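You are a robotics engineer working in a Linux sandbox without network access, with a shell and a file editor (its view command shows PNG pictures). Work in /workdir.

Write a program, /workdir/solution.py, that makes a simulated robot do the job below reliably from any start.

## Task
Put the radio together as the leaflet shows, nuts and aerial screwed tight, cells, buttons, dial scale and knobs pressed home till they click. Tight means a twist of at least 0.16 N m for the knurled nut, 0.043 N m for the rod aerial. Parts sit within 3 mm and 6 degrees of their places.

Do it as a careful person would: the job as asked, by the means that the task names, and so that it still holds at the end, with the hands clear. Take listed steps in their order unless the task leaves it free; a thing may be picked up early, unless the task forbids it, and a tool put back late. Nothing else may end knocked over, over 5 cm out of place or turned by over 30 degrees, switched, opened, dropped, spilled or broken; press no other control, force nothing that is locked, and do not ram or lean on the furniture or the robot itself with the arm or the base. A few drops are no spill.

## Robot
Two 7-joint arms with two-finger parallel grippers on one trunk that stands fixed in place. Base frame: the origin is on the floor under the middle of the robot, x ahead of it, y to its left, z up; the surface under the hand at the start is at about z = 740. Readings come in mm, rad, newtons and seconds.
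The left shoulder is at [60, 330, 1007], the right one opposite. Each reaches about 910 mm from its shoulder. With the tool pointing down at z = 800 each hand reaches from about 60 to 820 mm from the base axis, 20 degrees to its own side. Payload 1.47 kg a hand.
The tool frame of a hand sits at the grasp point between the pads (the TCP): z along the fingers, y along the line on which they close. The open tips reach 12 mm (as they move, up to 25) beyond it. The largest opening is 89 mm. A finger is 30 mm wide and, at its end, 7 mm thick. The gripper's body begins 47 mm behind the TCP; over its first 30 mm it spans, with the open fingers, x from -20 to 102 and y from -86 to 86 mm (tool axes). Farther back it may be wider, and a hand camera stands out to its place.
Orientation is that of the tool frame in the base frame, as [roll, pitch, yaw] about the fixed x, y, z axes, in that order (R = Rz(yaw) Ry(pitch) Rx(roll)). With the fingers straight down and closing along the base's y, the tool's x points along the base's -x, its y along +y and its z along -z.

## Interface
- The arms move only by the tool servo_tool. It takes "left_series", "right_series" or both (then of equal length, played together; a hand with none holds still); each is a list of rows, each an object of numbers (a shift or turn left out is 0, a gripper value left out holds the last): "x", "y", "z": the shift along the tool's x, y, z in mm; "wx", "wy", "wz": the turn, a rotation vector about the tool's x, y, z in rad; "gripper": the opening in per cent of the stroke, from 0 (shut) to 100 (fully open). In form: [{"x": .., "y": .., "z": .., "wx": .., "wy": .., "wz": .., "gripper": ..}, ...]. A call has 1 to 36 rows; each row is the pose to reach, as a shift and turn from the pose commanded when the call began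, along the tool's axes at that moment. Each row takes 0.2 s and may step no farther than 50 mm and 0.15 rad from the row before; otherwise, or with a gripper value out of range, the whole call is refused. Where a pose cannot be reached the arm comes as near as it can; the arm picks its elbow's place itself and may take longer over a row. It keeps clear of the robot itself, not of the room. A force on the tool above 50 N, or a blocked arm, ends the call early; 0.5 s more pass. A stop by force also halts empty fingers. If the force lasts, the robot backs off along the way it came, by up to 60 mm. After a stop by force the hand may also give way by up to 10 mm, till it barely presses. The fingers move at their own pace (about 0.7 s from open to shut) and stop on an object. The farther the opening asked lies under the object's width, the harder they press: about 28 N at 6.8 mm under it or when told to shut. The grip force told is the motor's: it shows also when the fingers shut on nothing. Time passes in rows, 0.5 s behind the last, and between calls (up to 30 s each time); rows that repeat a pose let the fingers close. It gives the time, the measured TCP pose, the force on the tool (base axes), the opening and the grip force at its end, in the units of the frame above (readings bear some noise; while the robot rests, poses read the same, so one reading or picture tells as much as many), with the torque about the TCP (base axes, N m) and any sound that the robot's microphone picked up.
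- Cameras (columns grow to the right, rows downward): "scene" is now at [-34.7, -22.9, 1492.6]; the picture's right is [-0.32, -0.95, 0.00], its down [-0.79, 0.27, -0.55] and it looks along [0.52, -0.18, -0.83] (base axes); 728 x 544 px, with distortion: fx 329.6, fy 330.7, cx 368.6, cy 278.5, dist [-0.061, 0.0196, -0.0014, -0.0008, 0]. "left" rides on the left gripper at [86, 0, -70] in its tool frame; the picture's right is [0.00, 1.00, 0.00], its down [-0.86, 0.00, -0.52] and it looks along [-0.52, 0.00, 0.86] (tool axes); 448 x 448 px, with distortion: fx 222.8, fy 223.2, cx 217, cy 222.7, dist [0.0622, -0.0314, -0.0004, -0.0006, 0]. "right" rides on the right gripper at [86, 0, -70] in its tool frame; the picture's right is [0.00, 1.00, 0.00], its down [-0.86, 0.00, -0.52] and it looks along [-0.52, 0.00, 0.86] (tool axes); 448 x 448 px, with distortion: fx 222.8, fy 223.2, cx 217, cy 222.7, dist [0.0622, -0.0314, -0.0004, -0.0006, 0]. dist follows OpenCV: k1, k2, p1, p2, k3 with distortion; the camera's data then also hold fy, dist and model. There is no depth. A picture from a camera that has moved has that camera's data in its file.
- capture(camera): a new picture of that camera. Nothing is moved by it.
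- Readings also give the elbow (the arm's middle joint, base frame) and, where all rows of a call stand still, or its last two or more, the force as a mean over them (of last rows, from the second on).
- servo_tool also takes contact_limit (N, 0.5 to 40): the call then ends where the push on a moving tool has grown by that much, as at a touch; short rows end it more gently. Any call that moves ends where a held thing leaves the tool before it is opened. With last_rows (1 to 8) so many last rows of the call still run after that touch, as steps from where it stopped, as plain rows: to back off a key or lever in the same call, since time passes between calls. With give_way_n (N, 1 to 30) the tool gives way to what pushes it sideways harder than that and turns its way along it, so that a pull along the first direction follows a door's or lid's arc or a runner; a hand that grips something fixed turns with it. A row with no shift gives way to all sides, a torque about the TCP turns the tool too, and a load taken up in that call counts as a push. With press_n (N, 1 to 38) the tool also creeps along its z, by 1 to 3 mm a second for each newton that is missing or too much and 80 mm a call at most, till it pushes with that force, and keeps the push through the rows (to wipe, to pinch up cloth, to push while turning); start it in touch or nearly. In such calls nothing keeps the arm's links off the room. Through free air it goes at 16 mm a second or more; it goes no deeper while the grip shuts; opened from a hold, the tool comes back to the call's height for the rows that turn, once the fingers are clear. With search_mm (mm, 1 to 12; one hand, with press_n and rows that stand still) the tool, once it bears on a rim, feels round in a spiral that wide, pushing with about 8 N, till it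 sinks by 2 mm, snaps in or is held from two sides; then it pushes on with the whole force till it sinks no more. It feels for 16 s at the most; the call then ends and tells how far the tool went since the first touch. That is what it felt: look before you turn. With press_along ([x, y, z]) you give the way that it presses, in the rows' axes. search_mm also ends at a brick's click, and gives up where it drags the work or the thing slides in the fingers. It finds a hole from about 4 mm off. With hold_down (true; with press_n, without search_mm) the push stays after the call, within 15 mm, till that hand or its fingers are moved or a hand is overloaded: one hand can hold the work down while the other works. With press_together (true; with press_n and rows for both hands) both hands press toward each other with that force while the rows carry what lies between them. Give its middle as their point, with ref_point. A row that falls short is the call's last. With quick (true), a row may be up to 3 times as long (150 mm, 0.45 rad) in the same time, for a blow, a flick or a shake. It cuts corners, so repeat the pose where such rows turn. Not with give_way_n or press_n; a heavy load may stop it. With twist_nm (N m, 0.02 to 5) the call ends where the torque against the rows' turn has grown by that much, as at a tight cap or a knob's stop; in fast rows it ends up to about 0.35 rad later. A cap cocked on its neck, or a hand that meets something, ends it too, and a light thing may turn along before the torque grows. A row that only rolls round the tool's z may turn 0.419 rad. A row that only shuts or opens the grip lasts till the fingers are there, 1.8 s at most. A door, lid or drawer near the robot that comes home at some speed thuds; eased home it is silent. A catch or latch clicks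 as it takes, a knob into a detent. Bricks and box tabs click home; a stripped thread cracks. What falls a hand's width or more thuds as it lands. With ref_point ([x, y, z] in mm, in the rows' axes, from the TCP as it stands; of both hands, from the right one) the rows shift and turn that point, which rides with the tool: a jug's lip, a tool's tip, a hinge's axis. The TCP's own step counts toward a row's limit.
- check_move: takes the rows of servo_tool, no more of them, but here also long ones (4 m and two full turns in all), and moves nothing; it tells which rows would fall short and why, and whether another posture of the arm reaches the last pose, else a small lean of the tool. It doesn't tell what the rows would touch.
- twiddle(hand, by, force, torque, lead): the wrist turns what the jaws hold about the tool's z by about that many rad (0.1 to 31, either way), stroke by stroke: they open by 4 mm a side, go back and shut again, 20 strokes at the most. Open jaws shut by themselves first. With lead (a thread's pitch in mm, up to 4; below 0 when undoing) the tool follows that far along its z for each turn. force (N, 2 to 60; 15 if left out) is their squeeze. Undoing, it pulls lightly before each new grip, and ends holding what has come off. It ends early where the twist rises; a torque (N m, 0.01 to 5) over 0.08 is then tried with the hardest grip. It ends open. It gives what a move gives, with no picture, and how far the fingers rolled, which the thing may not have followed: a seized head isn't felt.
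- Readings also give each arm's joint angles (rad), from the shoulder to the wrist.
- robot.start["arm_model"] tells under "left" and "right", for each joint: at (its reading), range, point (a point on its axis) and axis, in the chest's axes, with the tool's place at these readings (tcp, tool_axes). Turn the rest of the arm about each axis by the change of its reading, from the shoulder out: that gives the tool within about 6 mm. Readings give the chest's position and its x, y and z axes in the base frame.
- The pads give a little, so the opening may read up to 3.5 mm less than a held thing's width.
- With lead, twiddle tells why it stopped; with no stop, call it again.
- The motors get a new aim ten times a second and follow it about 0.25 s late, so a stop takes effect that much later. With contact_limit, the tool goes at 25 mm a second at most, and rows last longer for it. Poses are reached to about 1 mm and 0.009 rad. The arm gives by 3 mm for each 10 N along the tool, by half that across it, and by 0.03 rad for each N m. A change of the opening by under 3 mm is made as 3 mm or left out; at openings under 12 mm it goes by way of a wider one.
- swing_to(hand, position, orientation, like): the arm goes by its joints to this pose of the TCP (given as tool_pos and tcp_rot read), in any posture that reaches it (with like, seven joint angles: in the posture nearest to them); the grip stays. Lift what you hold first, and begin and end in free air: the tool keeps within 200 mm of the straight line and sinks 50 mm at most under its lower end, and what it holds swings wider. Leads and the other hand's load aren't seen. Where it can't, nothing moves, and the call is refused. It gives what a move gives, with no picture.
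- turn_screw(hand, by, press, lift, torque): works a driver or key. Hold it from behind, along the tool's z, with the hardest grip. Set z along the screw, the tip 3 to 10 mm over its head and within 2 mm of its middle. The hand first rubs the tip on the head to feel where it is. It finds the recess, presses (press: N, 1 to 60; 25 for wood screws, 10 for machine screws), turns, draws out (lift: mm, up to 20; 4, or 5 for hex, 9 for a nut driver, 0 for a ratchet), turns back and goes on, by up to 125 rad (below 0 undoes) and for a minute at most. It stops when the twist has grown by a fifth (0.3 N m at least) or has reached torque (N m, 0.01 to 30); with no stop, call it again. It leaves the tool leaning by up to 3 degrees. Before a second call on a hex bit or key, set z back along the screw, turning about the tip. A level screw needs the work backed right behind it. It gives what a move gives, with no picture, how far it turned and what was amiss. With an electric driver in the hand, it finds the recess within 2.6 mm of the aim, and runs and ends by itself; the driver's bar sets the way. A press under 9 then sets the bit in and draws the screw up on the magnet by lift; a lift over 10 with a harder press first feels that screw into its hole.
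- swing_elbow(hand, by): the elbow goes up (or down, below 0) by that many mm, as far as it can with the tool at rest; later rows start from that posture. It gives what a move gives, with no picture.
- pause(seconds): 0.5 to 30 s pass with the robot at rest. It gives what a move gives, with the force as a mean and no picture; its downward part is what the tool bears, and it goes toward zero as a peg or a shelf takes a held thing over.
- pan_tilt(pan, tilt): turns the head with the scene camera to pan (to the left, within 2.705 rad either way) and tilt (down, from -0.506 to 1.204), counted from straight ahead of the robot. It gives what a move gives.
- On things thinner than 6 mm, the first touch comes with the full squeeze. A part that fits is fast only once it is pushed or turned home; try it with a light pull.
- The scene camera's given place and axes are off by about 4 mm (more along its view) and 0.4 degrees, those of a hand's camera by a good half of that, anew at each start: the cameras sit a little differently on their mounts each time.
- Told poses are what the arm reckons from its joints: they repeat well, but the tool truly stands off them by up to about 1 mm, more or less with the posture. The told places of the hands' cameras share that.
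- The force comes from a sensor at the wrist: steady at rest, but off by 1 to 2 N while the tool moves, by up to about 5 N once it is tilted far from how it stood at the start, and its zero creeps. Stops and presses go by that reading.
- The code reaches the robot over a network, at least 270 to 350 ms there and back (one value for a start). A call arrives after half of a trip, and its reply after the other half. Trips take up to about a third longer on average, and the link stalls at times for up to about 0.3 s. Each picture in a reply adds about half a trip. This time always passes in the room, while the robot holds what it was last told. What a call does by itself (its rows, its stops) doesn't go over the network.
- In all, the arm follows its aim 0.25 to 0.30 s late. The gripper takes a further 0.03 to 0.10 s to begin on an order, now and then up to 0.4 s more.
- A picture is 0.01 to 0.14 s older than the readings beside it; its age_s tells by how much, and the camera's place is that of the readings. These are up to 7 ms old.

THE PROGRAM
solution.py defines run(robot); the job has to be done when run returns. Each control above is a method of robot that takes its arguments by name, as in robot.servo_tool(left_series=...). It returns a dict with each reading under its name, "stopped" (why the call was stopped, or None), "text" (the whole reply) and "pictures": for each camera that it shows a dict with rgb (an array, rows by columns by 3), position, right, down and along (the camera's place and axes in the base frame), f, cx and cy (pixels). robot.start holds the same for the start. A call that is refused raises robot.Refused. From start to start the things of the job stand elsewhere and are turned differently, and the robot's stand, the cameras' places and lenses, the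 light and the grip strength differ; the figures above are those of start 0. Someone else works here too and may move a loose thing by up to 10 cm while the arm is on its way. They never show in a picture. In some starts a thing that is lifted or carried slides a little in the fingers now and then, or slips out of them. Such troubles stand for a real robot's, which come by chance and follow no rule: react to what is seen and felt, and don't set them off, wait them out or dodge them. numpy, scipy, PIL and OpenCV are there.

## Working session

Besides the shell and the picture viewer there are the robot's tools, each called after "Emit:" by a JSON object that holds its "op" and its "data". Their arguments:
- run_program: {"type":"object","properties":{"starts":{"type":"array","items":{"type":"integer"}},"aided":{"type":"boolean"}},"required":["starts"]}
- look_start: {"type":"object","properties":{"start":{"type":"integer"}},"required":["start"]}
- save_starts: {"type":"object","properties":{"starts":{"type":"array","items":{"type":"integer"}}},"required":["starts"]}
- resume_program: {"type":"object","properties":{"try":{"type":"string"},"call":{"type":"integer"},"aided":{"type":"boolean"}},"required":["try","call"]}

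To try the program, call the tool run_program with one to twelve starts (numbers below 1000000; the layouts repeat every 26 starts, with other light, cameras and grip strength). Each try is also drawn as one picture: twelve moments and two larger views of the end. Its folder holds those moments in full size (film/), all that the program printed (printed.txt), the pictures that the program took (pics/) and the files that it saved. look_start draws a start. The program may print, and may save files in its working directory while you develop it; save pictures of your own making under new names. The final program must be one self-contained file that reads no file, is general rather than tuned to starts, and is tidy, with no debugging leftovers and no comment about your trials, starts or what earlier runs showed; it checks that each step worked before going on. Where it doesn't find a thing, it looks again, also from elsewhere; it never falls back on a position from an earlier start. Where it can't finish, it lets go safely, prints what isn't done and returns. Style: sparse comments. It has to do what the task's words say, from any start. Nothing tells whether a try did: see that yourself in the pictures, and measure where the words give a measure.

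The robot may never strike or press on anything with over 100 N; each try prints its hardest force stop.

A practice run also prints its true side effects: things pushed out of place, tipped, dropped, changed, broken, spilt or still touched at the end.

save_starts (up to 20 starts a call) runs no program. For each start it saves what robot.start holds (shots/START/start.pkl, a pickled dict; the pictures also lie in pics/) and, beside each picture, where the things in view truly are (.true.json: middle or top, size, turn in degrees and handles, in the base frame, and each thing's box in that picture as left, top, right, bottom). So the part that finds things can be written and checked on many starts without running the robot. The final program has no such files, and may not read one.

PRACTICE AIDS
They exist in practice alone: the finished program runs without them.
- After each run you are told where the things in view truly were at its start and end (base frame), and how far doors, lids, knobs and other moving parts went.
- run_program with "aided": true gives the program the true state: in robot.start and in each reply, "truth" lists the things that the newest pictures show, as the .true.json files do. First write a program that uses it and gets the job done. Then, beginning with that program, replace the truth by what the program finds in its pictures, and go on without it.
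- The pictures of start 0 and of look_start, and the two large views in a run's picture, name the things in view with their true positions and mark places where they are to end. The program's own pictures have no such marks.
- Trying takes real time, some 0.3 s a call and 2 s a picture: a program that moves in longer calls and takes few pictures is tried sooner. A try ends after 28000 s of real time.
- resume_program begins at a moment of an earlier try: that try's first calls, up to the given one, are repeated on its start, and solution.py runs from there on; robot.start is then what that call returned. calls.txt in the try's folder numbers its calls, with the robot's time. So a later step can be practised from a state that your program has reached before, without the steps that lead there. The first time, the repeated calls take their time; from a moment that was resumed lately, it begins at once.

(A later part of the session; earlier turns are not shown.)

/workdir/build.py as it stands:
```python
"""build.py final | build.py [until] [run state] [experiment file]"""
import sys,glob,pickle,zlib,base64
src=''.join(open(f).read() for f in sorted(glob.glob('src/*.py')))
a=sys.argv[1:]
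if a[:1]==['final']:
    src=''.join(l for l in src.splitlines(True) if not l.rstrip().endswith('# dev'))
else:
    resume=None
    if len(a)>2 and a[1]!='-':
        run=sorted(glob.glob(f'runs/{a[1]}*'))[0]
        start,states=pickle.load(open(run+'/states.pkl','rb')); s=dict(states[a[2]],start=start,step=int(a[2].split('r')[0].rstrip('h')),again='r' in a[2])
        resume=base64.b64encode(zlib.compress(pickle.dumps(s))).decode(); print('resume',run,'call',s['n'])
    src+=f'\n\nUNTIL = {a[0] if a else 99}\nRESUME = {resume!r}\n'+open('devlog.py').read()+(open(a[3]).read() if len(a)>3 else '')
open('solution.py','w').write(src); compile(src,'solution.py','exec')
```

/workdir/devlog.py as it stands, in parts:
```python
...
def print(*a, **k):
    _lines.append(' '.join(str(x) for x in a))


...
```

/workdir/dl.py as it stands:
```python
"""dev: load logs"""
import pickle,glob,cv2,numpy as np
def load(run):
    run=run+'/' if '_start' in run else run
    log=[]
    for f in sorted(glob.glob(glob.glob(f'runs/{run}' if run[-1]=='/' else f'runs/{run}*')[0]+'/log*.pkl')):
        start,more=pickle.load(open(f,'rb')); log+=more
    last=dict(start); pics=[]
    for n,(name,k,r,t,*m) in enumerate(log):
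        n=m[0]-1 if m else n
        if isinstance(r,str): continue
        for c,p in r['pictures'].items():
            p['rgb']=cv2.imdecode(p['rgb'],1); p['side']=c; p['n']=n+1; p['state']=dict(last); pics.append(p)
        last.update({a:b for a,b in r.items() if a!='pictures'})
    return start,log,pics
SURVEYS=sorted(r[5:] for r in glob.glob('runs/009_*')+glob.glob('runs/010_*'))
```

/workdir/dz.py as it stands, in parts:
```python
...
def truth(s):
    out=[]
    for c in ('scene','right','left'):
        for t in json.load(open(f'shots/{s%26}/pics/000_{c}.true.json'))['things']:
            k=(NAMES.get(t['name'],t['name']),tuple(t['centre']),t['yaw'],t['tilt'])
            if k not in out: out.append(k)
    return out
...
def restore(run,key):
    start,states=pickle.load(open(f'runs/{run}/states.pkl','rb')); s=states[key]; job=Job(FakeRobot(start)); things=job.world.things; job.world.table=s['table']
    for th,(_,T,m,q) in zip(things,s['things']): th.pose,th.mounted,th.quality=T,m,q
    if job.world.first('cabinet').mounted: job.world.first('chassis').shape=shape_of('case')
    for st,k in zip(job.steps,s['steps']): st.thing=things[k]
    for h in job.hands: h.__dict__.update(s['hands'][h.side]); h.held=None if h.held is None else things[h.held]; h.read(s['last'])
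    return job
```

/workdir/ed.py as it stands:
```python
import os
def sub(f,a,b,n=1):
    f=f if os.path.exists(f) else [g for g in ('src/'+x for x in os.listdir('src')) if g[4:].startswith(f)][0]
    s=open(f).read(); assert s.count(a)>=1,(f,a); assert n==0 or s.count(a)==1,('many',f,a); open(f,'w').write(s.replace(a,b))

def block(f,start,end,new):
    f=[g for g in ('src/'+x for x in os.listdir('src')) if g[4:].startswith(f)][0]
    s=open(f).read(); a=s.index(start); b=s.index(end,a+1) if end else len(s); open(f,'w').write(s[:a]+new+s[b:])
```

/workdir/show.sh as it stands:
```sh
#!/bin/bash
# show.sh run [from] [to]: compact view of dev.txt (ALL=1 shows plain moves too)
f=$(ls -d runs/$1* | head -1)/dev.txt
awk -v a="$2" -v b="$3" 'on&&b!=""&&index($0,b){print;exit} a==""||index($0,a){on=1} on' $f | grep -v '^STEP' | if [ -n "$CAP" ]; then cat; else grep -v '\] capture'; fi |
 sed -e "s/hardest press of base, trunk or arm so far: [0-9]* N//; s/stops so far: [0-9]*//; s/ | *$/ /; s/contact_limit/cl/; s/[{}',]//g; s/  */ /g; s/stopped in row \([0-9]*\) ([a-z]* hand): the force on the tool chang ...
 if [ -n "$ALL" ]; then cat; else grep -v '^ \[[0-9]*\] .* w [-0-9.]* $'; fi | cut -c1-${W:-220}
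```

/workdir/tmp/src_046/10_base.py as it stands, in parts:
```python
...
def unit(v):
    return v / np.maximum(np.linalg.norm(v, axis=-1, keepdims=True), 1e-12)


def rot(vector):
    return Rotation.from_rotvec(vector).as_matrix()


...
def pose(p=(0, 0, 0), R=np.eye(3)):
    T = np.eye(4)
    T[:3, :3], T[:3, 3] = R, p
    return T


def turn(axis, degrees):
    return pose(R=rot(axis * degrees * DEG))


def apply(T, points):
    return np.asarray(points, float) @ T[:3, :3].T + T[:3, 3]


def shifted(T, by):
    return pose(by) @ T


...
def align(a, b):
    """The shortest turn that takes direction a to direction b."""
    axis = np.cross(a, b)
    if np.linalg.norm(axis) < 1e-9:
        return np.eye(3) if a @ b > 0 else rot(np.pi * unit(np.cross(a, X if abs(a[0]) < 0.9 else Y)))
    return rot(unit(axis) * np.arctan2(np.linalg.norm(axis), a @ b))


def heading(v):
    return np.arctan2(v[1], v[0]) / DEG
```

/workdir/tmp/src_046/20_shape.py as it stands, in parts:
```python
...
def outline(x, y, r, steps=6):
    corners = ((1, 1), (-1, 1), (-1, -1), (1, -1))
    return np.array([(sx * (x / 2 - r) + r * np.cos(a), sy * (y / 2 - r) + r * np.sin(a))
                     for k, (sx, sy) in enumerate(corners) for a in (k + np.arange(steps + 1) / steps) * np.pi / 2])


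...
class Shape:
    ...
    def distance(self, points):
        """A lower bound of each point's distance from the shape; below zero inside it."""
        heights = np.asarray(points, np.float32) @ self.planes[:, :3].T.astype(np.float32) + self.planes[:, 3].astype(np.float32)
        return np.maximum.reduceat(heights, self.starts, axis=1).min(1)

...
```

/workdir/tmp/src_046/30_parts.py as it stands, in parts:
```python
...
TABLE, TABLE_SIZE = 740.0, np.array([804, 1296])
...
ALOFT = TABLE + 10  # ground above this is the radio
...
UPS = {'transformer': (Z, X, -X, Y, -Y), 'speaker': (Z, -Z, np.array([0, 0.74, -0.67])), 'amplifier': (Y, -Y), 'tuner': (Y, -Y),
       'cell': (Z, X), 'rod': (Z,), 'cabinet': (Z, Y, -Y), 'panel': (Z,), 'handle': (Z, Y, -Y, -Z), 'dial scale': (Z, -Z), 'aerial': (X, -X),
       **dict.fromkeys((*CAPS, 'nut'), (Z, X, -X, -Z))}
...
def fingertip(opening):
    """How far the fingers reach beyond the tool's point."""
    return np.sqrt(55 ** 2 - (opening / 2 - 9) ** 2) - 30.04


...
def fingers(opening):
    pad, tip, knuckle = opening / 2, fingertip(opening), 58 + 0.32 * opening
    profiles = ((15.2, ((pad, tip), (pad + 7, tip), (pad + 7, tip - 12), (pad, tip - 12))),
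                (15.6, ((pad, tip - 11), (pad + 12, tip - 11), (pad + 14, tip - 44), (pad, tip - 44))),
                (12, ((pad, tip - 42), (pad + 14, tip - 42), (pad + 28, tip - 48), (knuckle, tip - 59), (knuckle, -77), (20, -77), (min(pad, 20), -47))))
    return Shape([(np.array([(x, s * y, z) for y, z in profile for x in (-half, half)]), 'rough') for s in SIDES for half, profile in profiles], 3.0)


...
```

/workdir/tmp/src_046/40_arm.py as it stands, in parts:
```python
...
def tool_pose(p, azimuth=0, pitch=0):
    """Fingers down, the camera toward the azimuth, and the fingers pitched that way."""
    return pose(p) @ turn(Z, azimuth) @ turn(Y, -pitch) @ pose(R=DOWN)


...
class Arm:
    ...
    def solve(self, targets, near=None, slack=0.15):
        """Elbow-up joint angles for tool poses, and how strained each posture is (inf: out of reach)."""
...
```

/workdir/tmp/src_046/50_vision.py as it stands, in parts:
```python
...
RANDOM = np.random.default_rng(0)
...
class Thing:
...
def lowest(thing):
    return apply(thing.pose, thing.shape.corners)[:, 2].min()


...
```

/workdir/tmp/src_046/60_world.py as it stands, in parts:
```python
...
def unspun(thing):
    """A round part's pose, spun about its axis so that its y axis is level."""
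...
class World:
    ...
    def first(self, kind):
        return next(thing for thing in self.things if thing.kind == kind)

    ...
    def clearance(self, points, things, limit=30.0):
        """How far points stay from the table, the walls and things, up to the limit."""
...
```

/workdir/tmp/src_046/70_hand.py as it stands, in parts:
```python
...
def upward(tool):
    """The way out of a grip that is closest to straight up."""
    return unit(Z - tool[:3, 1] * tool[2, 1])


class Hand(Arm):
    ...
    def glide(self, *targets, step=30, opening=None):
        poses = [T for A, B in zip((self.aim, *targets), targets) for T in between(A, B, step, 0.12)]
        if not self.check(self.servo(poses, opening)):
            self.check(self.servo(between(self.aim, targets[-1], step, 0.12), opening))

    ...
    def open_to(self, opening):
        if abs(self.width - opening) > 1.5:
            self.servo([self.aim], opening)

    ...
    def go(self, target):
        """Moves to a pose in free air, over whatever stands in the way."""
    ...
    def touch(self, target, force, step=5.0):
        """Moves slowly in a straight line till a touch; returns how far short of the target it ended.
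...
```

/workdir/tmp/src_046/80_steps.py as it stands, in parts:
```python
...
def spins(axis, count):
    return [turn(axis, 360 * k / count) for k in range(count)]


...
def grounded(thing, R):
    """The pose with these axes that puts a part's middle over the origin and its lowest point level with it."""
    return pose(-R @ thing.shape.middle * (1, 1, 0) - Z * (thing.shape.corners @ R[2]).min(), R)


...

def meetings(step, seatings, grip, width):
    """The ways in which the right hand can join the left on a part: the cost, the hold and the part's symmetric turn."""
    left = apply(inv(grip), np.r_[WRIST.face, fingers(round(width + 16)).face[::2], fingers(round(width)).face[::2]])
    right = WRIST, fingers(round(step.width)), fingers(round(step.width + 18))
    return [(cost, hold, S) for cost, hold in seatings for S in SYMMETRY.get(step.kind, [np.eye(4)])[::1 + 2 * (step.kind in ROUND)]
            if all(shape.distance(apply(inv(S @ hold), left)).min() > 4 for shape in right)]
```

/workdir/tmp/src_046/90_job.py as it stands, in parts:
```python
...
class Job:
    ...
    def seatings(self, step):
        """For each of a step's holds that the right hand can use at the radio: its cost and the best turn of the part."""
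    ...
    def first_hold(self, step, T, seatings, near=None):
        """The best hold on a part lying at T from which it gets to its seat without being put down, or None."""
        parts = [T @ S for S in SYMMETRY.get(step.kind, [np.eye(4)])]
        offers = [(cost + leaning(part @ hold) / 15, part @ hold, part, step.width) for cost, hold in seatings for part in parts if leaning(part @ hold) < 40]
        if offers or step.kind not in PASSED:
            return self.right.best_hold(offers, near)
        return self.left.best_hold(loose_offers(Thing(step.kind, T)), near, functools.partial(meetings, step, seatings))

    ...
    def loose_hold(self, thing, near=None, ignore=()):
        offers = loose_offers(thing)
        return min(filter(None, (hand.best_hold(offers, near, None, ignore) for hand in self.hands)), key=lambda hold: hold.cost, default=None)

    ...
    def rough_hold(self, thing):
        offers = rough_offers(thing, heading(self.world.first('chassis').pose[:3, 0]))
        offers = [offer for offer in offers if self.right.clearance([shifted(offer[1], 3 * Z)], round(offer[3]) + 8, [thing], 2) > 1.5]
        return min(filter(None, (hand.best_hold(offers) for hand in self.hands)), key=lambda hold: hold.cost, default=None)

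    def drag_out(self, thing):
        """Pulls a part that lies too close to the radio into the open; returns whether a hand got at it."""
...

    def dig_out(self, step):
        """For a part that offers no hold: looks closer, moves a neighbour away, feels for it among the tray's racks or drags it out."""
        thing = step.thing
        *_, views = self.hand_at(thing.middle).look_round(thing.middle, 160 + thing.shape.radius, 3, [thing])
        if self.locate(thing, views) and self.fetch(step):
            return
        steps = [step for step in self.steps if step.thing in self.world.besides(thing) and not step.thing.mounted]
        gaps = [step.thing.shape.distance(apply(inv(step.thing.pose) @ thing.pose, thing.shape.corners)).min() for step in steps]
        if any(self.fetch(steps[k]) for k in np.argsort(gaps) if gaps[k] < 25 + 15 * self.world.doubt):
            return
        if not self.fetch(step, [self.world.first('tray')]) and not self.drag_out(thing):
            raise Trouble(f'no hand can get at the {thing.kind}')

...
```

```bash
cd /workdir && cat > h2.py <<'E'
from dz import *
for s in range(26):
    ts={t.kind:t for t in [] }
    tr=[k for k in truth(s)]
    d={k[0]:k for k in tr}
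    def th(kind,name):
        _,c,yaw,_=d[name]; t=Thing(kind); t.pose=pose((c[0],c[1],TABLE))@turn(Z,yaw); return t
    names=list(d)
    try:
        ch=th('chassis','chassis'); tray=th('tray',[n for n in names if 'tray' in n][0])
    except Exception as e: print(s,names); continue
    p=apply(ch.pose,np.c_[outline(178,92,10),np.full(len(outline(178,92,10)),3)])
    print(s,ch.pose[:2,3].round(),round(d['chassis'][2]),'gap',round(tray.shape.distance(apply(inv(tray.pose),p)).min()),end=' | ')
E
python3 h2.py
```

```text
0 ['chassis', 'transformer', 'speaker', 'amplifier', 'tuner', 'rod', 'cabinet', 'panel', 'handle', 'cell', 'nut', 'red button', 'yellow button']
1 ['chassis', 'transformer', 'speaker', 'amplifier', 'tuner', 'rod', 'cabinet', 'panel', 'handle', 'cell', 'nut', 'red button', 'yellow button']
2 ['chassis', 'transformer', 'speaker', 'amplifier', 'tuner', 'rod', 'cabinet', 'panel', 'handle', 'cell', 'nut', 'red button', 'yellow button']
3 ['chassis', 'transformer', 'speaker', 'amplifier', 'tuner', 'rod', 'cabinet', 'panel', 'handle', 'cell', 'nut', 'red button', 'yellow button']
4 ['chassis', 'transformer', 'speaker', 'amplifier', 'tuner', 'rod', 'cabinet', 'panel', 'handle', 'cell', 'nut', 'red button', 'yellow button']
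5 ['chassis', 'transformer', 'speaker', 'amplifier', 'tuner', 'rod', 'cabinet', 'panel', 'handle', 'cell', 'nut', 'red button', 'yellow button']
6 ['chassis', 'transformer', 'speaker', 'amplifier', 'tuner', 'rod', 'cabinet', 'panel', 'handle', 'cell', 'nut', 'red button', 'yellow button']
7 ['chassis', 'transformer', 'speaker', 'amplifier', 'tuner', 'rod', 'cabinet', 'panel', 'handle', 'cell', 'nut', 'red button', 'yellow button']
8 ['chassis', 'transformer', 'speaker', 'amplifier', 'tuner', 'rod', 'cabinet', 'panel', 'handle', 'cell', 'nut', 'red button', 'yellow button']
9 ['chassis', 'transformer', 'speaker', 'amplifier', 'tuner', 'rod', 'cabinet', 'panel', 'handle', 'cell', 'nut', 'red button', 'yellow button']
10 ['chassis', 'transformer', 'speaker', 'amplifier', 'tuner', 'rod', 'cabinet', 'panel', 'handle', 'cell', 'nut', 'red button', 'yellow button']
11 ['chassis', 'transformer', 'speaker', 'amplifier', 'tuner', 'rod', 'cabinet', 'panel', 'handle', 'cell', 'nut', 'red button', 'yellow button']
12 ['chassis', 'transformer', 'speaker', 'amplifier', 'tuner', 'rod', 'cabinet', 'panel', 'handle', 'cell', 'nut', 'red button', 'yellow button']
13 ['chassis', 'transformer', 'speaker', 'amplifier', 'tuner', 'rod', 'cabinet', 'panel', 'handle', 'cell', 'nut', 'red button', 'yellow button']
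14 ['chassis', 'transformer', 'speaker', 'amplifier', 'tuner', 'rod', 'cabinet', 'panel', 'handle', 'cell', 'nut', 'red button', 'yellow button']
15 ['chassis', 'transformer', 'speaker', 'amplifier', 'tuner', 'rod', 'cabinet', 'panel', 'handle', 'cell', 'nut', 'red button', 'yellow button']
16 ['chassis', 'transformer', 'speaker', 'amplifier', 'tuner', 'rod', 'cabinet', 'panel', 'handle', 'cell', 'nut', 'red button', 'yellow button']
17 ['chassis', 'transformer', 'speaker', 'amplifier', 'tuner', 'rod', 'cabinet', 'panel', 'handle', 'cell', 'nut', 'red button', 'yellow button']
18 ['chassis', 'transformer', 'speaker', 'amplifier', 'tuner', 'rod', 'cabinet', 'panel', 'handle', 'cell', 'nut', 'yellow button', 'blue button']
19 ['chassis', 'transformer', 'speaker', 'amplifier', 'tuner', 'rod', 'cabinet', 'panel', 'handle', 'cell', 'nut', 'red button', 'yellow button']
20 ['chassis', 'transformer', 'speaker', 'amplifier', 'tuner', 'rod', 'cabinet', 'panel', 'handle', 'cell', 'nut', 'red button', 'blue button']
21 ['chassis', 'transformer', 'speaker', 'amplifier', 'tuner', 'rod', 'cabinet', 'panel', 'handle', 'cell', 'nut', 'red button', 'yellow button']
22 ['chassis', 'transformer', 'speaker', 'amplifier', 'tuner', 'rod', 'cabinet', 'panel', 'handle', 'cell', 'nut', 'red button', 'yellow button']
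23 ['chassis', 'transformer', 'speaker', 'amplifier', 'tuner', 'rod', 'cabinet', 'panel', 'handle', 'cell', 'nut', 'red button', 'yellow button']
24 ['chassis', 'transformer', 'speaker', 'amplifier', 'tuner', 'rod', 'cabinet', 'panel', 'handle', 'cell', 'nut', 'red button', 'yellow button']
25 ['chassis', 'transformer', 'speaker', 'amplifier', 'tuner', 'rod', 'cabinet', 'panel', 'handle', 'cell', 'nut', 'red button', 'yellow button']
```

```bash
cd /workdir && cat > h2.py <<'E'
from dz import *
import os
seen={}
for run in sorted(glob.glob('runs/0[34]*_start*'))[::-1]:
    s=int(run.split('start')[1].split('_')[0])%26
    if s in seen or not os.path.exists(run+'/states.pkl'): continue
    try: job=restore(run[5:],'13')
    except Exception as e: continue
    w=job.world; ch,tray,lf=w.first('chassis'),w.first('tray'),w.first('leaflet')
    p=apply(ch.pose,ch.shape.face); p[:,2]=TABLE+3
    seen[s]=run[5:]
    print(s,run[5:],ch.pose[:2,3].round(),round(heading(ch.pose[:3,0])),'gap',round(tray.shape.distance(apply(inv(tray.pose),p)).min()),'leaflet',round(lf.shape.distance(apply(inv(lf.pose),p)).min()))
E
python3 h2.py | sort -n
```

```text
0 046_start104 [ 556. -284.] -89 gap 24 leaflet 152
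1 042_start79 [ 436. -450.] -166 gap 113 leaflet 204
2 042_start80 [ 499. -408.] -136 gap 94 leaflet 144
3 042_start81 [ 526. -404.] -86 gap 43 leaflet 146
4 042_start82 [ 549. -327.] -77 gap 61 leaflet 133
5 043_start83 [ 417. -286.] -68 gap 21 leaflet 224
6 042_start84 [ 534. -304.] -85 gap 41 leaflet 168
7 042_start85 [ 446. -303.] 96 gap 41 leaflet 227
8 042_start86 [ 370. -274.] 140 gap 60 leaflet 251
9 046_start87 [ 437. -345.] -112 gap 77 leaflet 203
10 040_start62 [ 534. -282.] -95 gap 18 leaflet 136
11 046_start115 [ 607. -350.] 66 gap 77 leaflet 120
12 046_start90 [ 540. -354.] -94 gap 43 leaflet 196
13 042_start91 [ 500. -333.] -158 gap 39 leaflet 156
14 044_start92 [ 526. -341.] -99 gap 75 leaflet 152
15 044_start93 [ 422. -378.] -154 gap 80 leaflet 225
16 046_start94 [ 480. -373.] -1 gap 107 leaflet 206
17 044_start95 [ 353. -374.] -17 gap 129 leaflet 284
18 044_start96 [ 587. -324.] -91 gap 63 leaflet 138
19 044_start97 [ 516. -304.] 82 gap 40 leaflet 181
20 044_start98 [ 438. -328.] 37 gap 69 leaflet 188
21 044_start99 [ 491. -258.] 178 gap 40 leaflet 148
22 046_start100 [ 557. -291.] -92 gap 30 leaflet 138
23 046_start101 [ 548. -311.] -89 gap 52 leaflet 169
24 046_start102 [ 449. -327.] -10 gap 53 leaflet 185
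25 044_start103 [ 545. -292.] 96 gap 25 leaflet 162
```

```bash
cd /workdir && python3 - <<'E'
from ed import *
sub('80','''def meetings(step,''','''def sweeps(thing, way):
    """Poses of the shut fingers just behind a part from which, moved a level way, they take it along; each with its cost."""
    points, side, shut, ground = apply(thing.pose, thing.shape.face[:300]) - thing.middle, np.cross(Z, way), fingers(0), lowest(thing)
    behind = thing.middle + way * ((points @ way).min() - 20)
    shadow = behind + points - np.outer(points @ way - 3, way)
    for quarter, lean, aside, height in itertools.product((0, 90, 180, 270), range(-50, 51, 10), range(-24, 25, 3), (1, 5, 9)):
        T = turn(way, lean) @ tool_pose(0 * Z, heading(way) + quarter) @ pose(-fingertip(0) * Z)
        T = shifted(T, np.r_[behind[:2], ground + height - apply(T, shut.corners)[:, 2].min()] + side * aside)
        met = points[shut.distance(apply(inv(T), shadow)) < 0] @ side
        if len(met) > 0.08 * len(points):
            yield max(met.min(), -met.max(), -3) / 3 - 2 * len(met) / len(points), T


def meetings(step,''')
sub('90','''    def dig_out(self, step):''','''    def best_sweep(self, thing):
        """The hand, its first pose and the shift that push a part from the radio's side into the open, or None."""
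        chassis, points, offers = self.world.first('chassis'), apply(thing.pose, thing.shape.corners), []
        for way in (unit((chassis.pose @ S)[:3, 0] * (1, 1, 0)) for S in spins(Z, 12)):
            length = next(d for d in itertools.count(30, 10) if chassis.shape.distance(apply(inv(chassis.pose), points + way * d)).min() > 20)
            room = [self.world.room(points + way * d, thing).min() for d in range(0, length + 1, 5)]
            if min(room) > min(room[0], 0) - 2.5:
                offers += [(cost + length / 60 - way[0] / 3, T, way * (length + 5)) for cost, T in sweeps(thing, way)]
        for _, T, shift in sorted(offers, key=lambda offer: offer[0] + self.world.doubt * RANDOM.random() / 2):
            path = [shifted(T, Z * height + shift * share) for height in (0, 40) for share in np.linspace(0, 1, 8)]
            if self.right.clearance(path, 0, [thing], 0.8) > 0.7:
                for hand in self.hands:
                    if np.isfinite(hand.solve(path)[1]).all():
                        return hand, T, shift
        return None

    def sweep_out(self, thing):
        """Pushes a part that lies too close to the radio into the open; returns whether a hand got at it."""
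        sweep = lowest(thing) < ALOFT and self.best_sweep(thing)
        if not sweep:
            return False
        hand, start, shift = sweep
        print('  sweep', hand.side, start[:3, 3], start[:3, 2], start[:3, 0], shift)  # dev
        hand.open_to(0)
        hand.go(shifted(start, 40 * Z))
        if hand.touch(start, 3, 3) < 2.5:
            hand.touch(shifted(hand.aim, shift), 6)
            thing.pose = shifted(thing.pose, unit(shift) * max(0, (hand.tool - start)[:3, 3] @ unit(shift) - 5))
        hand.glide(shifted(hand.aim, 40 * Z))
        return True

    def dig_out(self, step):''')
E
cat > h3.py <<'E'
from dz import *
def show(s): return None if s is None else (s[0].side,s[1][:3,3].round(),s[1][:3,2].round(2),s[1][:3,0].round(2),s[2].round())
for run,key,idx in (('046_start88','12r3',12),('044_start89','16r2',16)):
    job=restore(run,key); th=job.steps[idx].thing; w=job.world; t=time.time()
    print(th.middle,apply(inv(w.first('chassis').pose),th.middle),show(job.best_sweep(th)),time.time()-t)
E
python3 h3.py
```

```text
[ 559.4  -183.79  749.91] [-100.11   17.3     9.85] ('right', array([ 528., -170.,  768.]), array([-0.02, -0.64, -0.77]), array([-1.  ,  0.03,  0.  ]), array([75., -3., -0.])) 17.647663354873657
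[ 641.19 -248.63  741.9 ] [109.12  17.81   1.67] ('right', array([ 594., -220.,  769.]), array([-0.15, -0.31, -0.94]), array([-0.4 , -0.85,  0.34]), array([104., -49.,  -0.])) 6.922998905181885
```

```bash
cd /workdir && cat > g6.py <<'E'
from dz import *
rng=np.random.default_rng(int(sys.argv[1]))
for idx in map(int,sys.argv[2:]):
    t=time.time()
    for run in ('046_start104','046_start100','044_start103','044_start99','044_start97','042_start91'):
        job=restore(run,str(idx)); w=job.world; st=job.steps[idx]; th=st.thing; ch=w.first('chassis'); tr=w.first('tray'); w.doubt=1
        k=0
        for _ in range(20000):
            if k>=5: break
            R=rot(Z*rng.uniform(0,6.3))@align(UPS[th.kind][rng.integers(len(UPS[th.kind])) if th.kind!='dial scale' else 0],Z)
            p=apply(ch.pose,np.r_[rng.uniform(-1,1,2)*(150,110),0]); p[2]=TABLE
            th.pose=pose(p)@grounded(th,R); th.pose=unspun(th)
            pts=apply(th.pose,th.shape.face[:300])
            d=ch.shape.distance(apply(inv(ch.pose),pts*(1,1,0)+Z*(TABLE+3))).min()
            if not(0<d<8) or w.room(pts,th).min()<0: continue
            if k<3 and tr.shape.distance(apply(inv(tr.pose),pts*(1,1,0)+Z*(TABLE+3))).min()>25: continue
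            k+=1; h=job.loose_hold(th)
            if h: c='x' if h.cost>8+6*(th.pose[2,2]<.5)+6*(th.pose[2,2]<-.5) else 'o'
            else: c='.dsb'[(job.rough_hold(th) is not None)+2*(job.best_sweep(th) is not None)]
            print(c,end='',flush=True)
        print(end=' ')
    print(th.kind,round(time.time()-t))
E
(timeout 570 python3 g6.py 1 12 13 17 > tmp/a.txt &  timeout 570 python3 g6.py 2 16 19 18 10 > tmp/b.txt; wait); cat tmp/a.txt; echo; cat tmp/b.txt
```

```text
xosbb ooboo oxsxb bbboo obobb oooob nut 465
ossoo bxo
dddbd .x.xb x.bbb xbxbx bbbod bbbxb dial scale 270
bosoo ooobo dxxoo obbbo bobob oobbo aerial 254
bo
```

```bash
cd /workdir && python3 - <<'E'
from ed import *
block('80','def sweeps(','def meetings(','''def sweeps(thing, way):
    """Poses of the shut fingers just behind a part from which, moved a level way, they take it along; each with its cost."""
    points, side, shut = apply(thing.pose, thing.shape.face[:200]) - thing.middle, np.cross(Z, way), fingers(0)
    behind = thing.middle + way * ((points @ way).min() - 20)
    shadow = behind + points - np.outer(points @ way - 3, way)
    for quarter, lean in itertools.product((0, 90, 180, 270), range(-50, 51, 10)):
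        tool = turn(way, lean) @ tool_pose(0 * Z, heading(way) + quarter) @ pose(-fingertip(0) * Z)
        tool = shifted(tool, np.r_[behind[:2], lowest(thing) - apply(tool, shut.corners)[:, 2].min()])
        for T in (shifted(tool, side * aside + Z * height) for aside in range(-24, 25, 3) for height in (1, 5, 9)):
            met = points[shut.distance(apply(inv(T), shadow)) < 0] @ side
            if len(met) > 0.08 * len(points):
                yield max(met.min(), -met.max(), -3) / 3 - 2 * len(met) / len(points), T


''')
sub('90',"and not self.drag_out(thing):","and not self.drag_out(thing) and not self.sweep_out(thing):")
sub('90',"racks or drags it out.","racks, drags or sweeps it out.")
E
python3 h3.py; python3 build.py 13 046_start88 12r3
```

```text
[ 559.4  -183.79  749.91] [-100.11   17.3     9.85] ('right', array([ 528., -170.,  768.]), array([-0.02, -0.64, -0.77]), array([-1.  ,  0.03,  0.  ]), array([75., -3., -0.])) 15.666463851928711
[ 641.19 -248.63  741.9 ] [109.12  17.81   1.67] ('right', array([ 594., -220.,  769.]), array([-0.15, -0.31, -0.94]), array([-0.4 , -0.85,  0.34]), array([104., -49.,  -0.])) 5.366580963134766
resume runs/046_start88 call 504
```

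Emit:
{"op": "resume_program", "data": {"try": "046_start88", "call": 504, "aided": true}}

```text
start 88: the program ran to its end; ended at 1478 s after 125 calls; force stops 0; side effects: none; picture: runs/047_start88/film.png
truly, at the start (base frame, mm): radio chassis middle [540.0, -282.0, 796.0], turned -93.0 degrees; transformer middle [407.0, -76.0, 751.0], turned -83.0 degrees; square speaker middle [283.0, 143.0, 750.0], turned -137.0 degrees; amplifier board middle [654.0, -13.0, 783.0], turned -90.0 degrees; tuner board middle [655.0, -89.0, 778.0], turned -90.0 degrees; ferrite rod middle [413.0, -187.0, 746.0], turned -26.0 degrees; radio cabinet middle [667.0, -554.0, 784.0], turned 42.0 degrees; control panel middle [315.0, -374.0, 750.0], turned 56.0 degrees; carrying handle middle [653.0, -296.0, 758.0], turned -79.0 degrees; radio cell middle [549.0, -141.0, 761.0], turned -100.0 degrees; radio cell middle [702.0, 73.0, 758.0], turned -157.0 degrees; radio cell middle [774.0, 119.0, 753.0], turned 166.0 degrees; knurled nut middle [696.0, -120.0, 748.0], turned 146.0 degrees; knurled nut middle [439.0, -280.0, 746.0], turned 19.0 degrees; red band button middle [501.0, 65.0, 754.0], turned -40.0 degrees; yellow band button middle [560.0, 215.0, 746.0], turned -11.0 degrees
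truly, at the end (base frame, mm): radio chassis middle [538.0, -283.0, 796.0], turned -92.0 degrees; radio cabinet middle [538.0, -284.0, 790.0], turned -92.0 degrees; control panel middle [537.0, -284.0, 839.0], turned -92.0 degrees; carrying handle middle [538.0, -284.0, 856.0], turned 88.0 degrees; knurled nut middle [535.0, -358.0, 848.0], turned -83.0 degrees; knurled nut middle [540.0, -208.0, 848.0], turned -126.0 degrees; red band button middle [501.0, 65.0, 754.0], turned -41.0 degrees; yellow band button middle [560.0, 215.0, 746.0], turned -11.0 degrees; blue band button middle [433.0, -100.0, 748.0], turned 93.0 degrees; volume knob middle [365.0, -35.0, 748.0], turned -21.0 degrees; tuning knob middle [678.0, 181.0, 748.0], turned 3.0 degrees; dial scale middle [533.0, -41.0, 758.0], turned -90.0 degrees; rod aerial middle [657.0, -149.0, 802.0], turned -90.0 degrees; leaflet middle [838.0, -200.0, 873.0], turned -87.0 degrees; battery carton middle [455.0, 518.0, 748.0], turned -95.0 degrees; radio parts board middle [569.0, -27.0, 757.0], turned -90.0 degrees
1 done; nut: the right hand cannot reach [ 632. -206.  810.] / nut: the nut has slipped out of the left hand ; real 719 cpu 42 MB 154 calls 629 in calls 678
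```

```bash
cd /workdir && ./show.sh 047_start88 | cut -c1-170 | head -120
```

```text
 locate nut False
 locate nut True 0.56 [558.1 -182.74 749.49] moved [-1.3 1.05 -0.51] tilt 162.0 
=== 12 nut at call 508
 fetch nut 
 locate nut True 0.57 [560.02 -183.91 746.65] moved [1.92 -1.17 -2.84] tilt 180.0 
 fetch nut 
 fetch nut ANYHOW
 sweep right [529.74 -167.3 768.15] [-0.02 -0.64 -0.77] [-1. 0.03 -0.] [74.96 -2.55 -0.]
 [515] 1112.7 servo r 14 cl: 3 [529.6 -166.6 768.7] F [0.2 0.7 1.1] w 0.0 TOUCH 14
 [516] 1115.5 servo r 15 cl: 6 [571.5 -167.9 769.2] F [-0.4 0.5 0.9] w 0.0 TOUCH 10
 fetch nut 
 locate nut True 0.58 [617.82 -194.26 746.55] moved [-12.04 -7.98 -0.1] tilt 180.0 
 tight [7. 7. 7. 7. 4. 4. 4. 4. 4. 4.]
 locate nut True 0.55 [617.8 -194.56 746.55] moved [-0.02 -0.29 -0.] tilt 180.0 
 tight [7. 7. 7. 7. 7. 7. 7. 7. 7. 4. 3. 4. 5. 6.]
 locate nut True 0.75 [617.92 -194.31 746.69] moved [0.12 0.25 0.14] tilt 180.0 
 tight [6. 3. 2. -0. 1. 3. 5. 7. 7. 7. 7. 7. 7. 7. 7. 7. 7. 7. 7. 7. 7. 7. 7. 7. 7. 7. 7. 7. 7. 7.]
 tight [7. 7. 7. 7. 5. 4. 4. 4. 4. 4.]
 locate nut True 0.61 [617.86 -194.47 746.55] moved [-0.07 -0.16 -0.14] tilt 180.0 
nut: the right hand cannot reach [632. -206. 810.]
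 locate nut True 0.61 [617.72 -194.72 746.55] moved [-0.13 -0.25 -3.45] tilt 180.0 
 locate nut True 0.66 [617.93 -194.47 746.68] moved [0.07 -0. -3.32] tilt 180.0 
 fetch nut 
 tight [7. 7. 7. 7. 5. 3. 3. 3. 3. 3.]
 locate nut True 0.61 [617.85 -194.6 746.55] moved [-0.08 -0.13 -0.13] tilt 180.0 
 tight [7. 7. 7. 7. 7. 7. 7. 7. 7. 4. 4. 5. 6. 7.]
 locate nut True 0.75 [617.73 -194.57 746.7] moved [-0.13 0.03 0.15] tilt 180.0 
 tight [7. 4. 2.]
 [577] 1250.5 servo r 8 cl: 2.5 [348.3 -149.6 769.2] F [-0.4 0.7 1.4] w 21.6 TOUCH 8
 fetch nut 
 locate nut True 0.72 [334.66 -152.84 750.8] moved [4.66 -2.84 0.] tilt 90.0 
 [591] 1274.6 servo l 3 [328.1 -153.4 810.3] F [0.0 0.2 -0.6] w 0.0 stopped in row 3 (left hand): the held thing left the tool the measured one
nut: the nut has slipped out of the left hand
 [593] 1277.3 servo l 2 [328.1 -153.0 833.5] F [0.2 -0.1 -0.6] w 0.0 stopped in row 1 (left hand): the held thing left the tool the measured one
 locate nut True 0.75 [345.77 -150.49 746.55] moved [11.56 2.44 -3.45] tilt 0.0 
 locate nut True 0.85 [346.05 -150.36 746.55] moved [0.28 0.13 0.] tilt 0.0 
 load kept 0.67 [-0.04 -0.07 -0.03 0.07 0.07 0.]
 radio 0.68 [-0.57 -1.52 -0.2 7.19]
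 load kept 0.61 [0.02 -0.04 0.02 0.04 0.04 -0.]
 radio 0.77 [-0.02 -0.01 0.28 -2.62]
 at entry 0 0 [-0.27 0.35 0.02 4.45 -3.52 3.47]
 down 0.1 [-0.55 -0.04 0.12 4.45 -1.52 3.47] [-2. 0.7 4.5]
 [618] 1376.6 twidd r by: 30 lead: 1.0 torque: 0.16 [535.8 -360.1 875.9] F [-0.1 0.6 0.4] w 32.8 fingers rolled: 18.5 | strokes: 7
 [619] 1445.2 twidd r by: 30 lead: 1.0 torque: 0.16 [534.5 -359.1 873.1] F [-0.2 0.6 0.3] w 33.7 fingers rolled: 18.85 | strokes: 7
 [620] 1465.5 twidd r by: 30 lead: 1.0 torque: 0.16 [534.4 -359.2 873.2] F [-0.1 0.4 0.6] w 32.5 fingers rolled: 0.175 | strokes: 2 | stopped: the twist at the wrist rose
 twist 0.18 37.5
 twist 0.22 37.5
```

```bash
cd /workdir && cat > h4.py <<'E'
from dz import *
job=restore('046_start88','12'); st=job.steps[12]; th=st.thing; w=job.world; r=job.right
h=job.first_hold(st,th.pose,job.seatings(st)); print(h.cost,h.tool)
tool=h.tool; way=upward(tool)
over = max(40, ((apply(th.pose, th.shape.corners) - apply(tool, Z * 24)) @ way).max() + 22)
hover = shifted(tool, way * over) @ pose((-5, 0, -8))
for T in (tool,shifted(tool,way*60),hover):
    print(T[:3,3],r.solve(T),Arm.solve(r,T,None,.28)[1],r.solve(T,None,0.28)[1])
print(r.limits)
E
python3 h4.py; ./show.sh 046_start100 | grep -B7 -A3 "met something" | cut -c1-200
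```

```text
1.9041873890970888 [[  -0.98    0.05   -0.18  700.9 ]
 [   0.06    1.     -0.04 -119.04]
 [   0.17   -0.05   -0.98  771.14]
 [   0.      0.      0.      1.  ]]
[ 700.9  -119.04  771.14] (array([[ 0.29,  1.24,  0.07,  0.63, -0.05,  1.45, -2.76]]), array([0.31])) [0.31] [0.31]
[ 701.04 -116.23  831.08] (array([[ 0.3 ,  1.21,  0.05,  0.51, -0.03,  1.6 , -2.76]]), array([0.97])) [0.97] [0.97]
[ 707.33 -117.16  818.09] (array([[ 0.29,  1.14,  0.05,  0.69, -0.03,  1.49, -2.76]]), array([inf])) [inf] [inf]
[[-3.05 -2.02 -3.05 -0.05 -3.05 -1.66 -3.05]
 [ 3.05  2.06  3.05  3.16  3.05  3.11  3.05]]
=== 1 speaker at call 60
 locate speaker True 0.75 [839.15 79.07 750.25] moved [-2.47 -3.06 0.] tilt 0.0 
 meet 0.9595672924304296 [440.73 -138.09 973.63] [0.43 -0.75 -0.5] [-0.87 -0.5 0.] [0.13 0.45 -0.88 -0.03 0.89 0.45]
 passed [0.85 -1.52 0.21 -38. 8.45 -4.7]
 UNFREE
 tight [7. 7. 7. 7. 7. 3. -1. -4. -4.]
 [88] 192.0 servo l 8 cl: 6 [414.9 -92.9 1068.1] F [0.2 1.4 -2.1] w 41.4 TOUCH 8
speaker: the left hand met something on its way
 UNFREE
 tight [7. 3. -1. -3. -4.]
 [91] 196.9 servo l 8 cl: 6 [413.2 -93.5 1071.1] F [-0.1 1.6 -1.6] w 41.4 TOUCH 8
 [92] 198.5 servo l 2 cl: 6 [413.8 -93.7 1075.4] F [0.8 1.6 -1.9] w 41.4 TOUCH 2
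speaker: the left hand met something on its way
 UNFREE
 tight [7. 3. -2. -4. -4.]
 load kept 0.55 free 0.65 [0.32 -0.06 -0.1 -1.55 43.34 -0.91]
--
=== 4 cell at call 171
 locate cell True 0.73 [669.27 -322.93 752.44] moved [-0.79 -1.49 0.] tilt 0.0 
cell: the fingers found 0.0 mm not the cell
 locate cell True 0.67 [624.48 -264.03 752.44] moved [-44.79 58.91 2.44] tilt 0.0 
 locate cell True 0.67 [624.73 -263.94 752.44] moved [0.26 0.09 0.] tilt 0.0 
 [191] 361.3 servo r 6 cl: 5 [632.4 -256.0 777.4] F [-0.6 -0.2 0.9] w 43.7 TOUCH 6
 [192] 362.7 servo r 1 cl: 5 [632.2 -256.0 777.7] F [-0.5 -0.6 0.7] w 43.7 TOUCH 1
cell: the right hand met something over the cell
 locate cell True 0.65 [624.74 -263.83 752.44] moved [0.01 0.11 2.44] tilt 0.0 
 locate cell True 0.67 [624.96 -263.82 752.44] moved [0.22 0.01 0.] tilt 0.0 
 [203] 379.1 servo r 6 cl: 5 [632.5 -256.7 777.5] F [-0.3 -0.5 1.0] w 43.7 TOUCH 6
 [204] 380.6 servo r 1 cl: 5 [632.2 -256.5 777.5] F [-0.8 -0.3 0.7] w 43.7 TOUCH 1
cell: the right hand met something over the cell
 locate cell True 0.65 [624.93 -263.88 752.44] moved [-0.03 -0.07 2.44] tilt 0.0 
 fetch cell 
 locate cell True 0.75 [624.83 -263.37 752.44] moved [-0.1 0.51 0.] tilt 0.0 
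```

```bash
cd /workdir && ALL=1 ./show.sh 046_start100 " meet " "load kept" | cut -c1-200; grep -n "^ *88\b\|^88\|^91\|^92" runs/046_start100/calls.txt | cut -c1-400; grep -c UNFREE runs/04*/dev.txt runs/03[6-9]*/dev.txt | grep -v ":0"; ALL=1 ./show.sh 046_start100 "cell: the fingers found" "=== 5" | cut -c1-150 | head -60
```

```text
 meet 0.9595672924304296 [440.73 -138.09 973.63] [0.43 -0.75 -0.5] [-0.87 -0.5 0.] [0.13 0.45 -0.88 -0.03 0.89 0.45]
 [74] 168.2 servo l 4 [815.5 84.7 928.6] F [0.1 0.4 -0.9] w 25.8 
 [75] 171.7 swing l [440.7 -137.9 973.0] F [0.2 1.0 -1.0] w 25.8 
 [76] 173.1 servo r 1 g76 [330.0 -640.3 1059.9] F [-0.1 0.0 0.1] w 76.0 
 [77] 176.0 swing r [437.9 -287.6 1014.7] F [0.3 0.0 -0.9] w 76.0 
 [79] 178.0 servo r 3 [439.0 -209.9 1025.7] F [-0.2 0.0 -0.6] w 76.0 
 [81] 179.8 pause r seconds: 0.5 [439.0 -209.8 1025.7] F [-0.3 0.0 -0.6] w 76.0 
 passed [0.85 -1.52 0.21 -38. 8.45 -4.7]
 [82] 180.9 servo r 1 [443.4 -195.9 1011.6] F [0.0 0.0 -0.7] w 76.0 
 [83] 183.4 servo r 8 cl: 5 [447.3 -180.7 979.1] F [0.1 0.0 -0.7] w 76.0 
 [84] 185.1 servo r 2 g0 [447.7 -180.9 980.2] F [0.1 -0.4 -0.5] w 58.1 
 [85] 186.5 servo l 2 g42 [440.9 -138.1 973.2] F [0.2 1.0 -0.4] w 41.4 
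 [86] 188.0 servo l 3 [414.2 -93.0 1003.3] F [0.3 1.1 -0.1] w 41.4 
 UNFREE
 tight [7. 7. 7. 7. 7. 3. -1. -4. -4.]
 [87] 189.6 servo l 2 [414.8 -93.5 1042.4] F [0.3 1.1 -0.5] w 41.4 
 [88] 192.0 servo l 8 cl: 6 [414.9 -92.9 1068.1] F [0.2 1.4 -2.1] w 41.4 TOUCH 8
 [89] 193.1 servo l 1 [413.8 -93.7 1040.8] F [0.5 1.0 -0.8] w 41.4 
speaker: the left hand met something on its way
 UNFREE
 tight [7. 3. -1. -3. -4.]
 [90] 194.3 servo l 1 [413.8 -93.6 1040.9] F [0.5 0.7 -0.3] w 41.4 
 [91] 196.9 servo l 8 cl: 6 [413.2 -93.5 1071.1] F [-0.1 1.6 -1.6] w 41.4 TOUCH 8
 [92] 198.5 servo l 2 cl: 6 [413.8 -93.7 1075.4] F [0.8 1.6 -1.9] w 41.4 TOUCH 2
 [93] 199.7 servo l 2 [413.8 -94.0 1041.2] F [0.4 0.7 -0.3] w 41.4 
speaker: the left hand met something on its way
 UNFREE
 tight [7. 3. -2. -4. -4.]
 [94] 201.0 servo l 1 [413.9 -93.7 1041.4] F [0.3 1.2 -0.5] w 41.4 
 [95] 203.5 servo l 8 cl: 6 [413.8 -94.1 1078.5] F [1.0 0.2 -5.2] w 41.0 
 [96] 206.7 swing l [300.0 429.8 1079.9] F [0.7 0.3 -0.1] w 41.4 
 [97] 207.8 servo l 1 [299.9 429.7 1059.4] F [0.0 -0.1 0.3] w 41.4 
 [98] 208.8 servo r 1 [448.3 -179.1 998.2] F [-0.2 0.3 -1.5] w 58.1 
 [99] 212.2 swing r [527.4 -245.4 923.9] F [-0.1 -0.1 -0.5] w 58.1 
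 load kept 0.55 free 0.65 [0.32 -0.06 -0.1 -1.55 43.34 -0.91]
88:88 192.0 s servo_tool
91:91 196.9 s servo_tool
92:92 198.5 s servo_tool
runs/040_start74/dev.txt:1
runs/040_start76/dev.txt:1
runs/042_start79/dev.txt:1
runs/042_start80/dev.txt:1
runs/042_start85/dev.txt:1
runs/044_start103/dev.txt:1
runs/044_start92/dev.txt:1
runs/044_start93/dev.txt:2
runs/046_start100/dev.txt:3
runs/046_start102/dev.txt:1
runs/036_start53/dev.txt:2
runs/038_start66/dev.txt:1
runs/038_start67/dev.txt:2
runs/038_start70/dev.txt:3
runs/038_start77/dev.txt:1
cell: the fingers found 0.0 mm not the cell
 [184] 350.9 servo r 4 [668.4 -316.4 923.2] F [-0.6 -0.5 -0.6] w 43.7 
 locate cell True 0.67 [624.48 -264.03 752.44] moved [-44.79 58.91 2.44] tilt 0.0 
 [186] 353.8 servo r 3 [662.5 -330.2 845.4] F [0.0 -0.4 -0.7] w 43.7 
 [188] 355.9 servo r 3 [635.6 -260.2 820.9] F [-0.8 -0.6 0.0] w 43.7 
 locate cell True 0.67 [624.73 -263.94 752.44] moved [0.26 0.09 0.] tilt 0.0 
 [190] 359.0 servo r 2 g43 [640.3 -253.4 800.3] F [0.1 0.0 0.6] w 43.7 
 [191] 361.3 servo r 6 cl: 5 [632.4 -256.0 777.4] F [-0.6 -0.2 0.9] w 43.7 TOUCH 6
 [192] 362.7 servo r 1 cl: 5 [632.2 -256.0 777.7] F [-0.5 -0.6 0.7] w 43.7 TOUCH 1
 [193] 363.8 servo r 1 [638.9 -254.4 799.0] F [-0.7 -0.2 0.1] w 43.7 
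cell: the right hand met something over the cell
 [194] 365.3 servo r 3 [638.5 -254.6 869.5] F [-0.5 -0.5 -0.3] w 43.7 
 [195] 367.1 swing r [624.9 -258.0 923.6] F [0.0 -0.1 -0.4] w 43.7 
 locate cell True 0.65 [624.74 -263.83 752.44] moved [0.01 0.11 2.44] tilt 0.0 
 [197] 370.6 swing r [678.3 -325.0 869.3] F [-0.3 -0.3 0.0] w 43.7 
 [198] 371.7 servo r 1 [678.1 -325.5 843.4] F [-0.5 -0.1 0.6] w 43.7 
 [200] 373.7 servo r 3 [647.1 -256.8 818.2] F [-0.5 -0.4 0.2] w 43.7 
 locate cell True 0.67 [624.96 -263.82 752.44] moved [0.22 0.01 0.] tilt 0.0 
 [202] 376.7 servo r 1 g43 [639.6 -254.0 799.4] F [-0.1 -0.5 0.0] w 43.7 
 [203] 379.1 servo r 6 cl: 5 [632.5 -256.7 777.5] F [-0.3 -0.5 1.0] w 43.7 TOUCH 6
 [204] 380.6 servo r 1 cl: 5 [632.2 -256.5 777.5] F [-0.8 -0.3 0.7] w 43.7 TOUCH 1
 [205] 382.4 servo r 1 [639.4 -253.8 799.5] F [-0.3 -0.4 0.0] w 43.7 
cell: the right hand met something over the cell
 [206] 384.0 servo r 3 [639.0 -253.4 869.4] F [-0.5 -0.5 -0.4] w 43.7 
 [207] 385.7 swing r [624.2 -257.5 923.2] F [-0.3 -0.4 -0.7] w 43.7 
 locate cell True 0.65 [624.93 -263.88 752.44] moved [-0.03 -0.07 2.44] tilt 0.0 
 fetch cell 
 [209] 388.9 servo r 1 g68 [624.3 -257.5 923.3] F [0.0 -0.4 -0.8] w 67.6 
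 [210] 391.5 swing r [559.8 -284.7 870.7] F [-0.4 -0.4 0.0] w 67.6 
 [211] 392.6 servo r 1 [559.4 -284.1 859.6] F [-0.6 -0.5 -0.2] w 67.6 
 [213] 394.3 servo r 1 [559.0 -284.4 870.1] F [-0.3 -0.2 -0.2] w 67.6 
 [214] 395.7 swing r [624.7 -263.3 869.6] F [-0.5 -0.2 -0.2] w 67.6 
 [215] 397.0 servo r 2 [624.6 -264.1 819.0] F [0.3 -0.3 0.5] w 67.6 
 locate cell True 0.75 [624.83 -263.37 752.44] moved [-0.1 0.51 0.] tilt 0.0 
 [217] 400.2 servo r 1 g68 [628.7 -262.6 798.8] F [0.1 -0.6 0.0] w 67.6 
 [218] 402.5 servo r 7 cl: 5 [627.6 -262.8 767.7] F [-0.3 -0.5 -0.2] w 67.6 
 [219] 404.2 servo r 2 g0 [628.5 -262.1 770.3] F [1.6 0.0 2.5] w 49.8 
 [220] 405.8 servo r 3 [627.6 -262.5 808.0] F [-0.1 -0.3 -0.8] w 49.8 
 [221] 407.6 servo r 3 [626.6 -262.6 897.4] F [0.0 -0.4 -1.0] w 49.8 
 [222] 409.9 swing r [328.7 -116.6 900.1] F [-0.3 -0.5 -1.0] w 49.8 
 [223] 411.4 servo r 3 [329.6 -116.2 800.1] F [-0.6 -0.3 -0.7] w 49.8 
 [224] 412.4 servo r 1 [330.0 -116.7 784.6] F [-0.4 -0.9 -1.1] w 49.8 
 [225] 415.2 servo r 8 cl: 2.5 [330.3 -116.0 770.7] F [-0.3 -0.6 0.0] w 49.8 TOUCH 8
 [226] 416.7 servo r 2 g66 [330.2 -116.1 770.7] F [-0.4 -0.7 -0.3] w 65.7 
 [227] 418.0 servo r 2 [329.6 -116.6 823.5] F [-0.2 -0.6 -0.9] w 65.7 
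 [228] 419.6 servo r 1 g43 [329.8 -116.6 823.3] F [-0.2 -0.7 -0.5] w 43.7 
 [229] 421.1 servo r 2 [329.0 -117.4 870.1] F [-0.2 -0.4 -0.5] w 43.7 
 [230] 424.3 swing r [404.4 -120.3 870.3] F [-0.3 -0.4 -0.8] w 43.7 
 [231] 425.4 servo r 1 [405.0 -120.3 847.6] F [0.1 -0.2 -0.6] w 43.7 
 [233] 427.4 servo r 3 [329.3 -120.5 822.3] F [0.0 -0.4 -0.5] w 43.7 
 locate cell True 0.71 [330.09 -119.17 752.44] moved [0.09 0.83 0.] tilt 0.0 
 [235] 429.2 servo r 1 g43 [324.4 -119.3 802.5] F [-0.2 -0.7 -0.7] w 43.7 
 [236] 431.3 servo r 6 cl: 5 [324.1 -119.5 774.2] F [0.0 -0.7 -0.2] w 43.7 
 [237] 432.7 servo r 2 g0 [324.1 -119.5 774.4] F [0.0 -0.6 -0.2] w 25.1 
 [238] 434.2 servo r 3 [324.8 -119.6 814.6] F [-0.2 -0.3 -1.1] w 25.1 
 [239] 436.2 servo r 4 [324.2 -120.1 930.6] F [0.0 -0.7 -1.0] w 25.1 
 [240] 441.9 swing r [592.1 -239.1 930.2] F [-0.1 -0.1 -0.7] w 25.1 
 [241] 443.1 servo r 1 [591.6 -239.0 901.8] F [-0.3 0.0 -0.8] w 25.1 
 load kept 0.56 [-0.29 -0.02 -0.29 0.01 0.63 -0.02]
 radio 0.6 [-0.91 -5.22 -0.14 -13.03]
```

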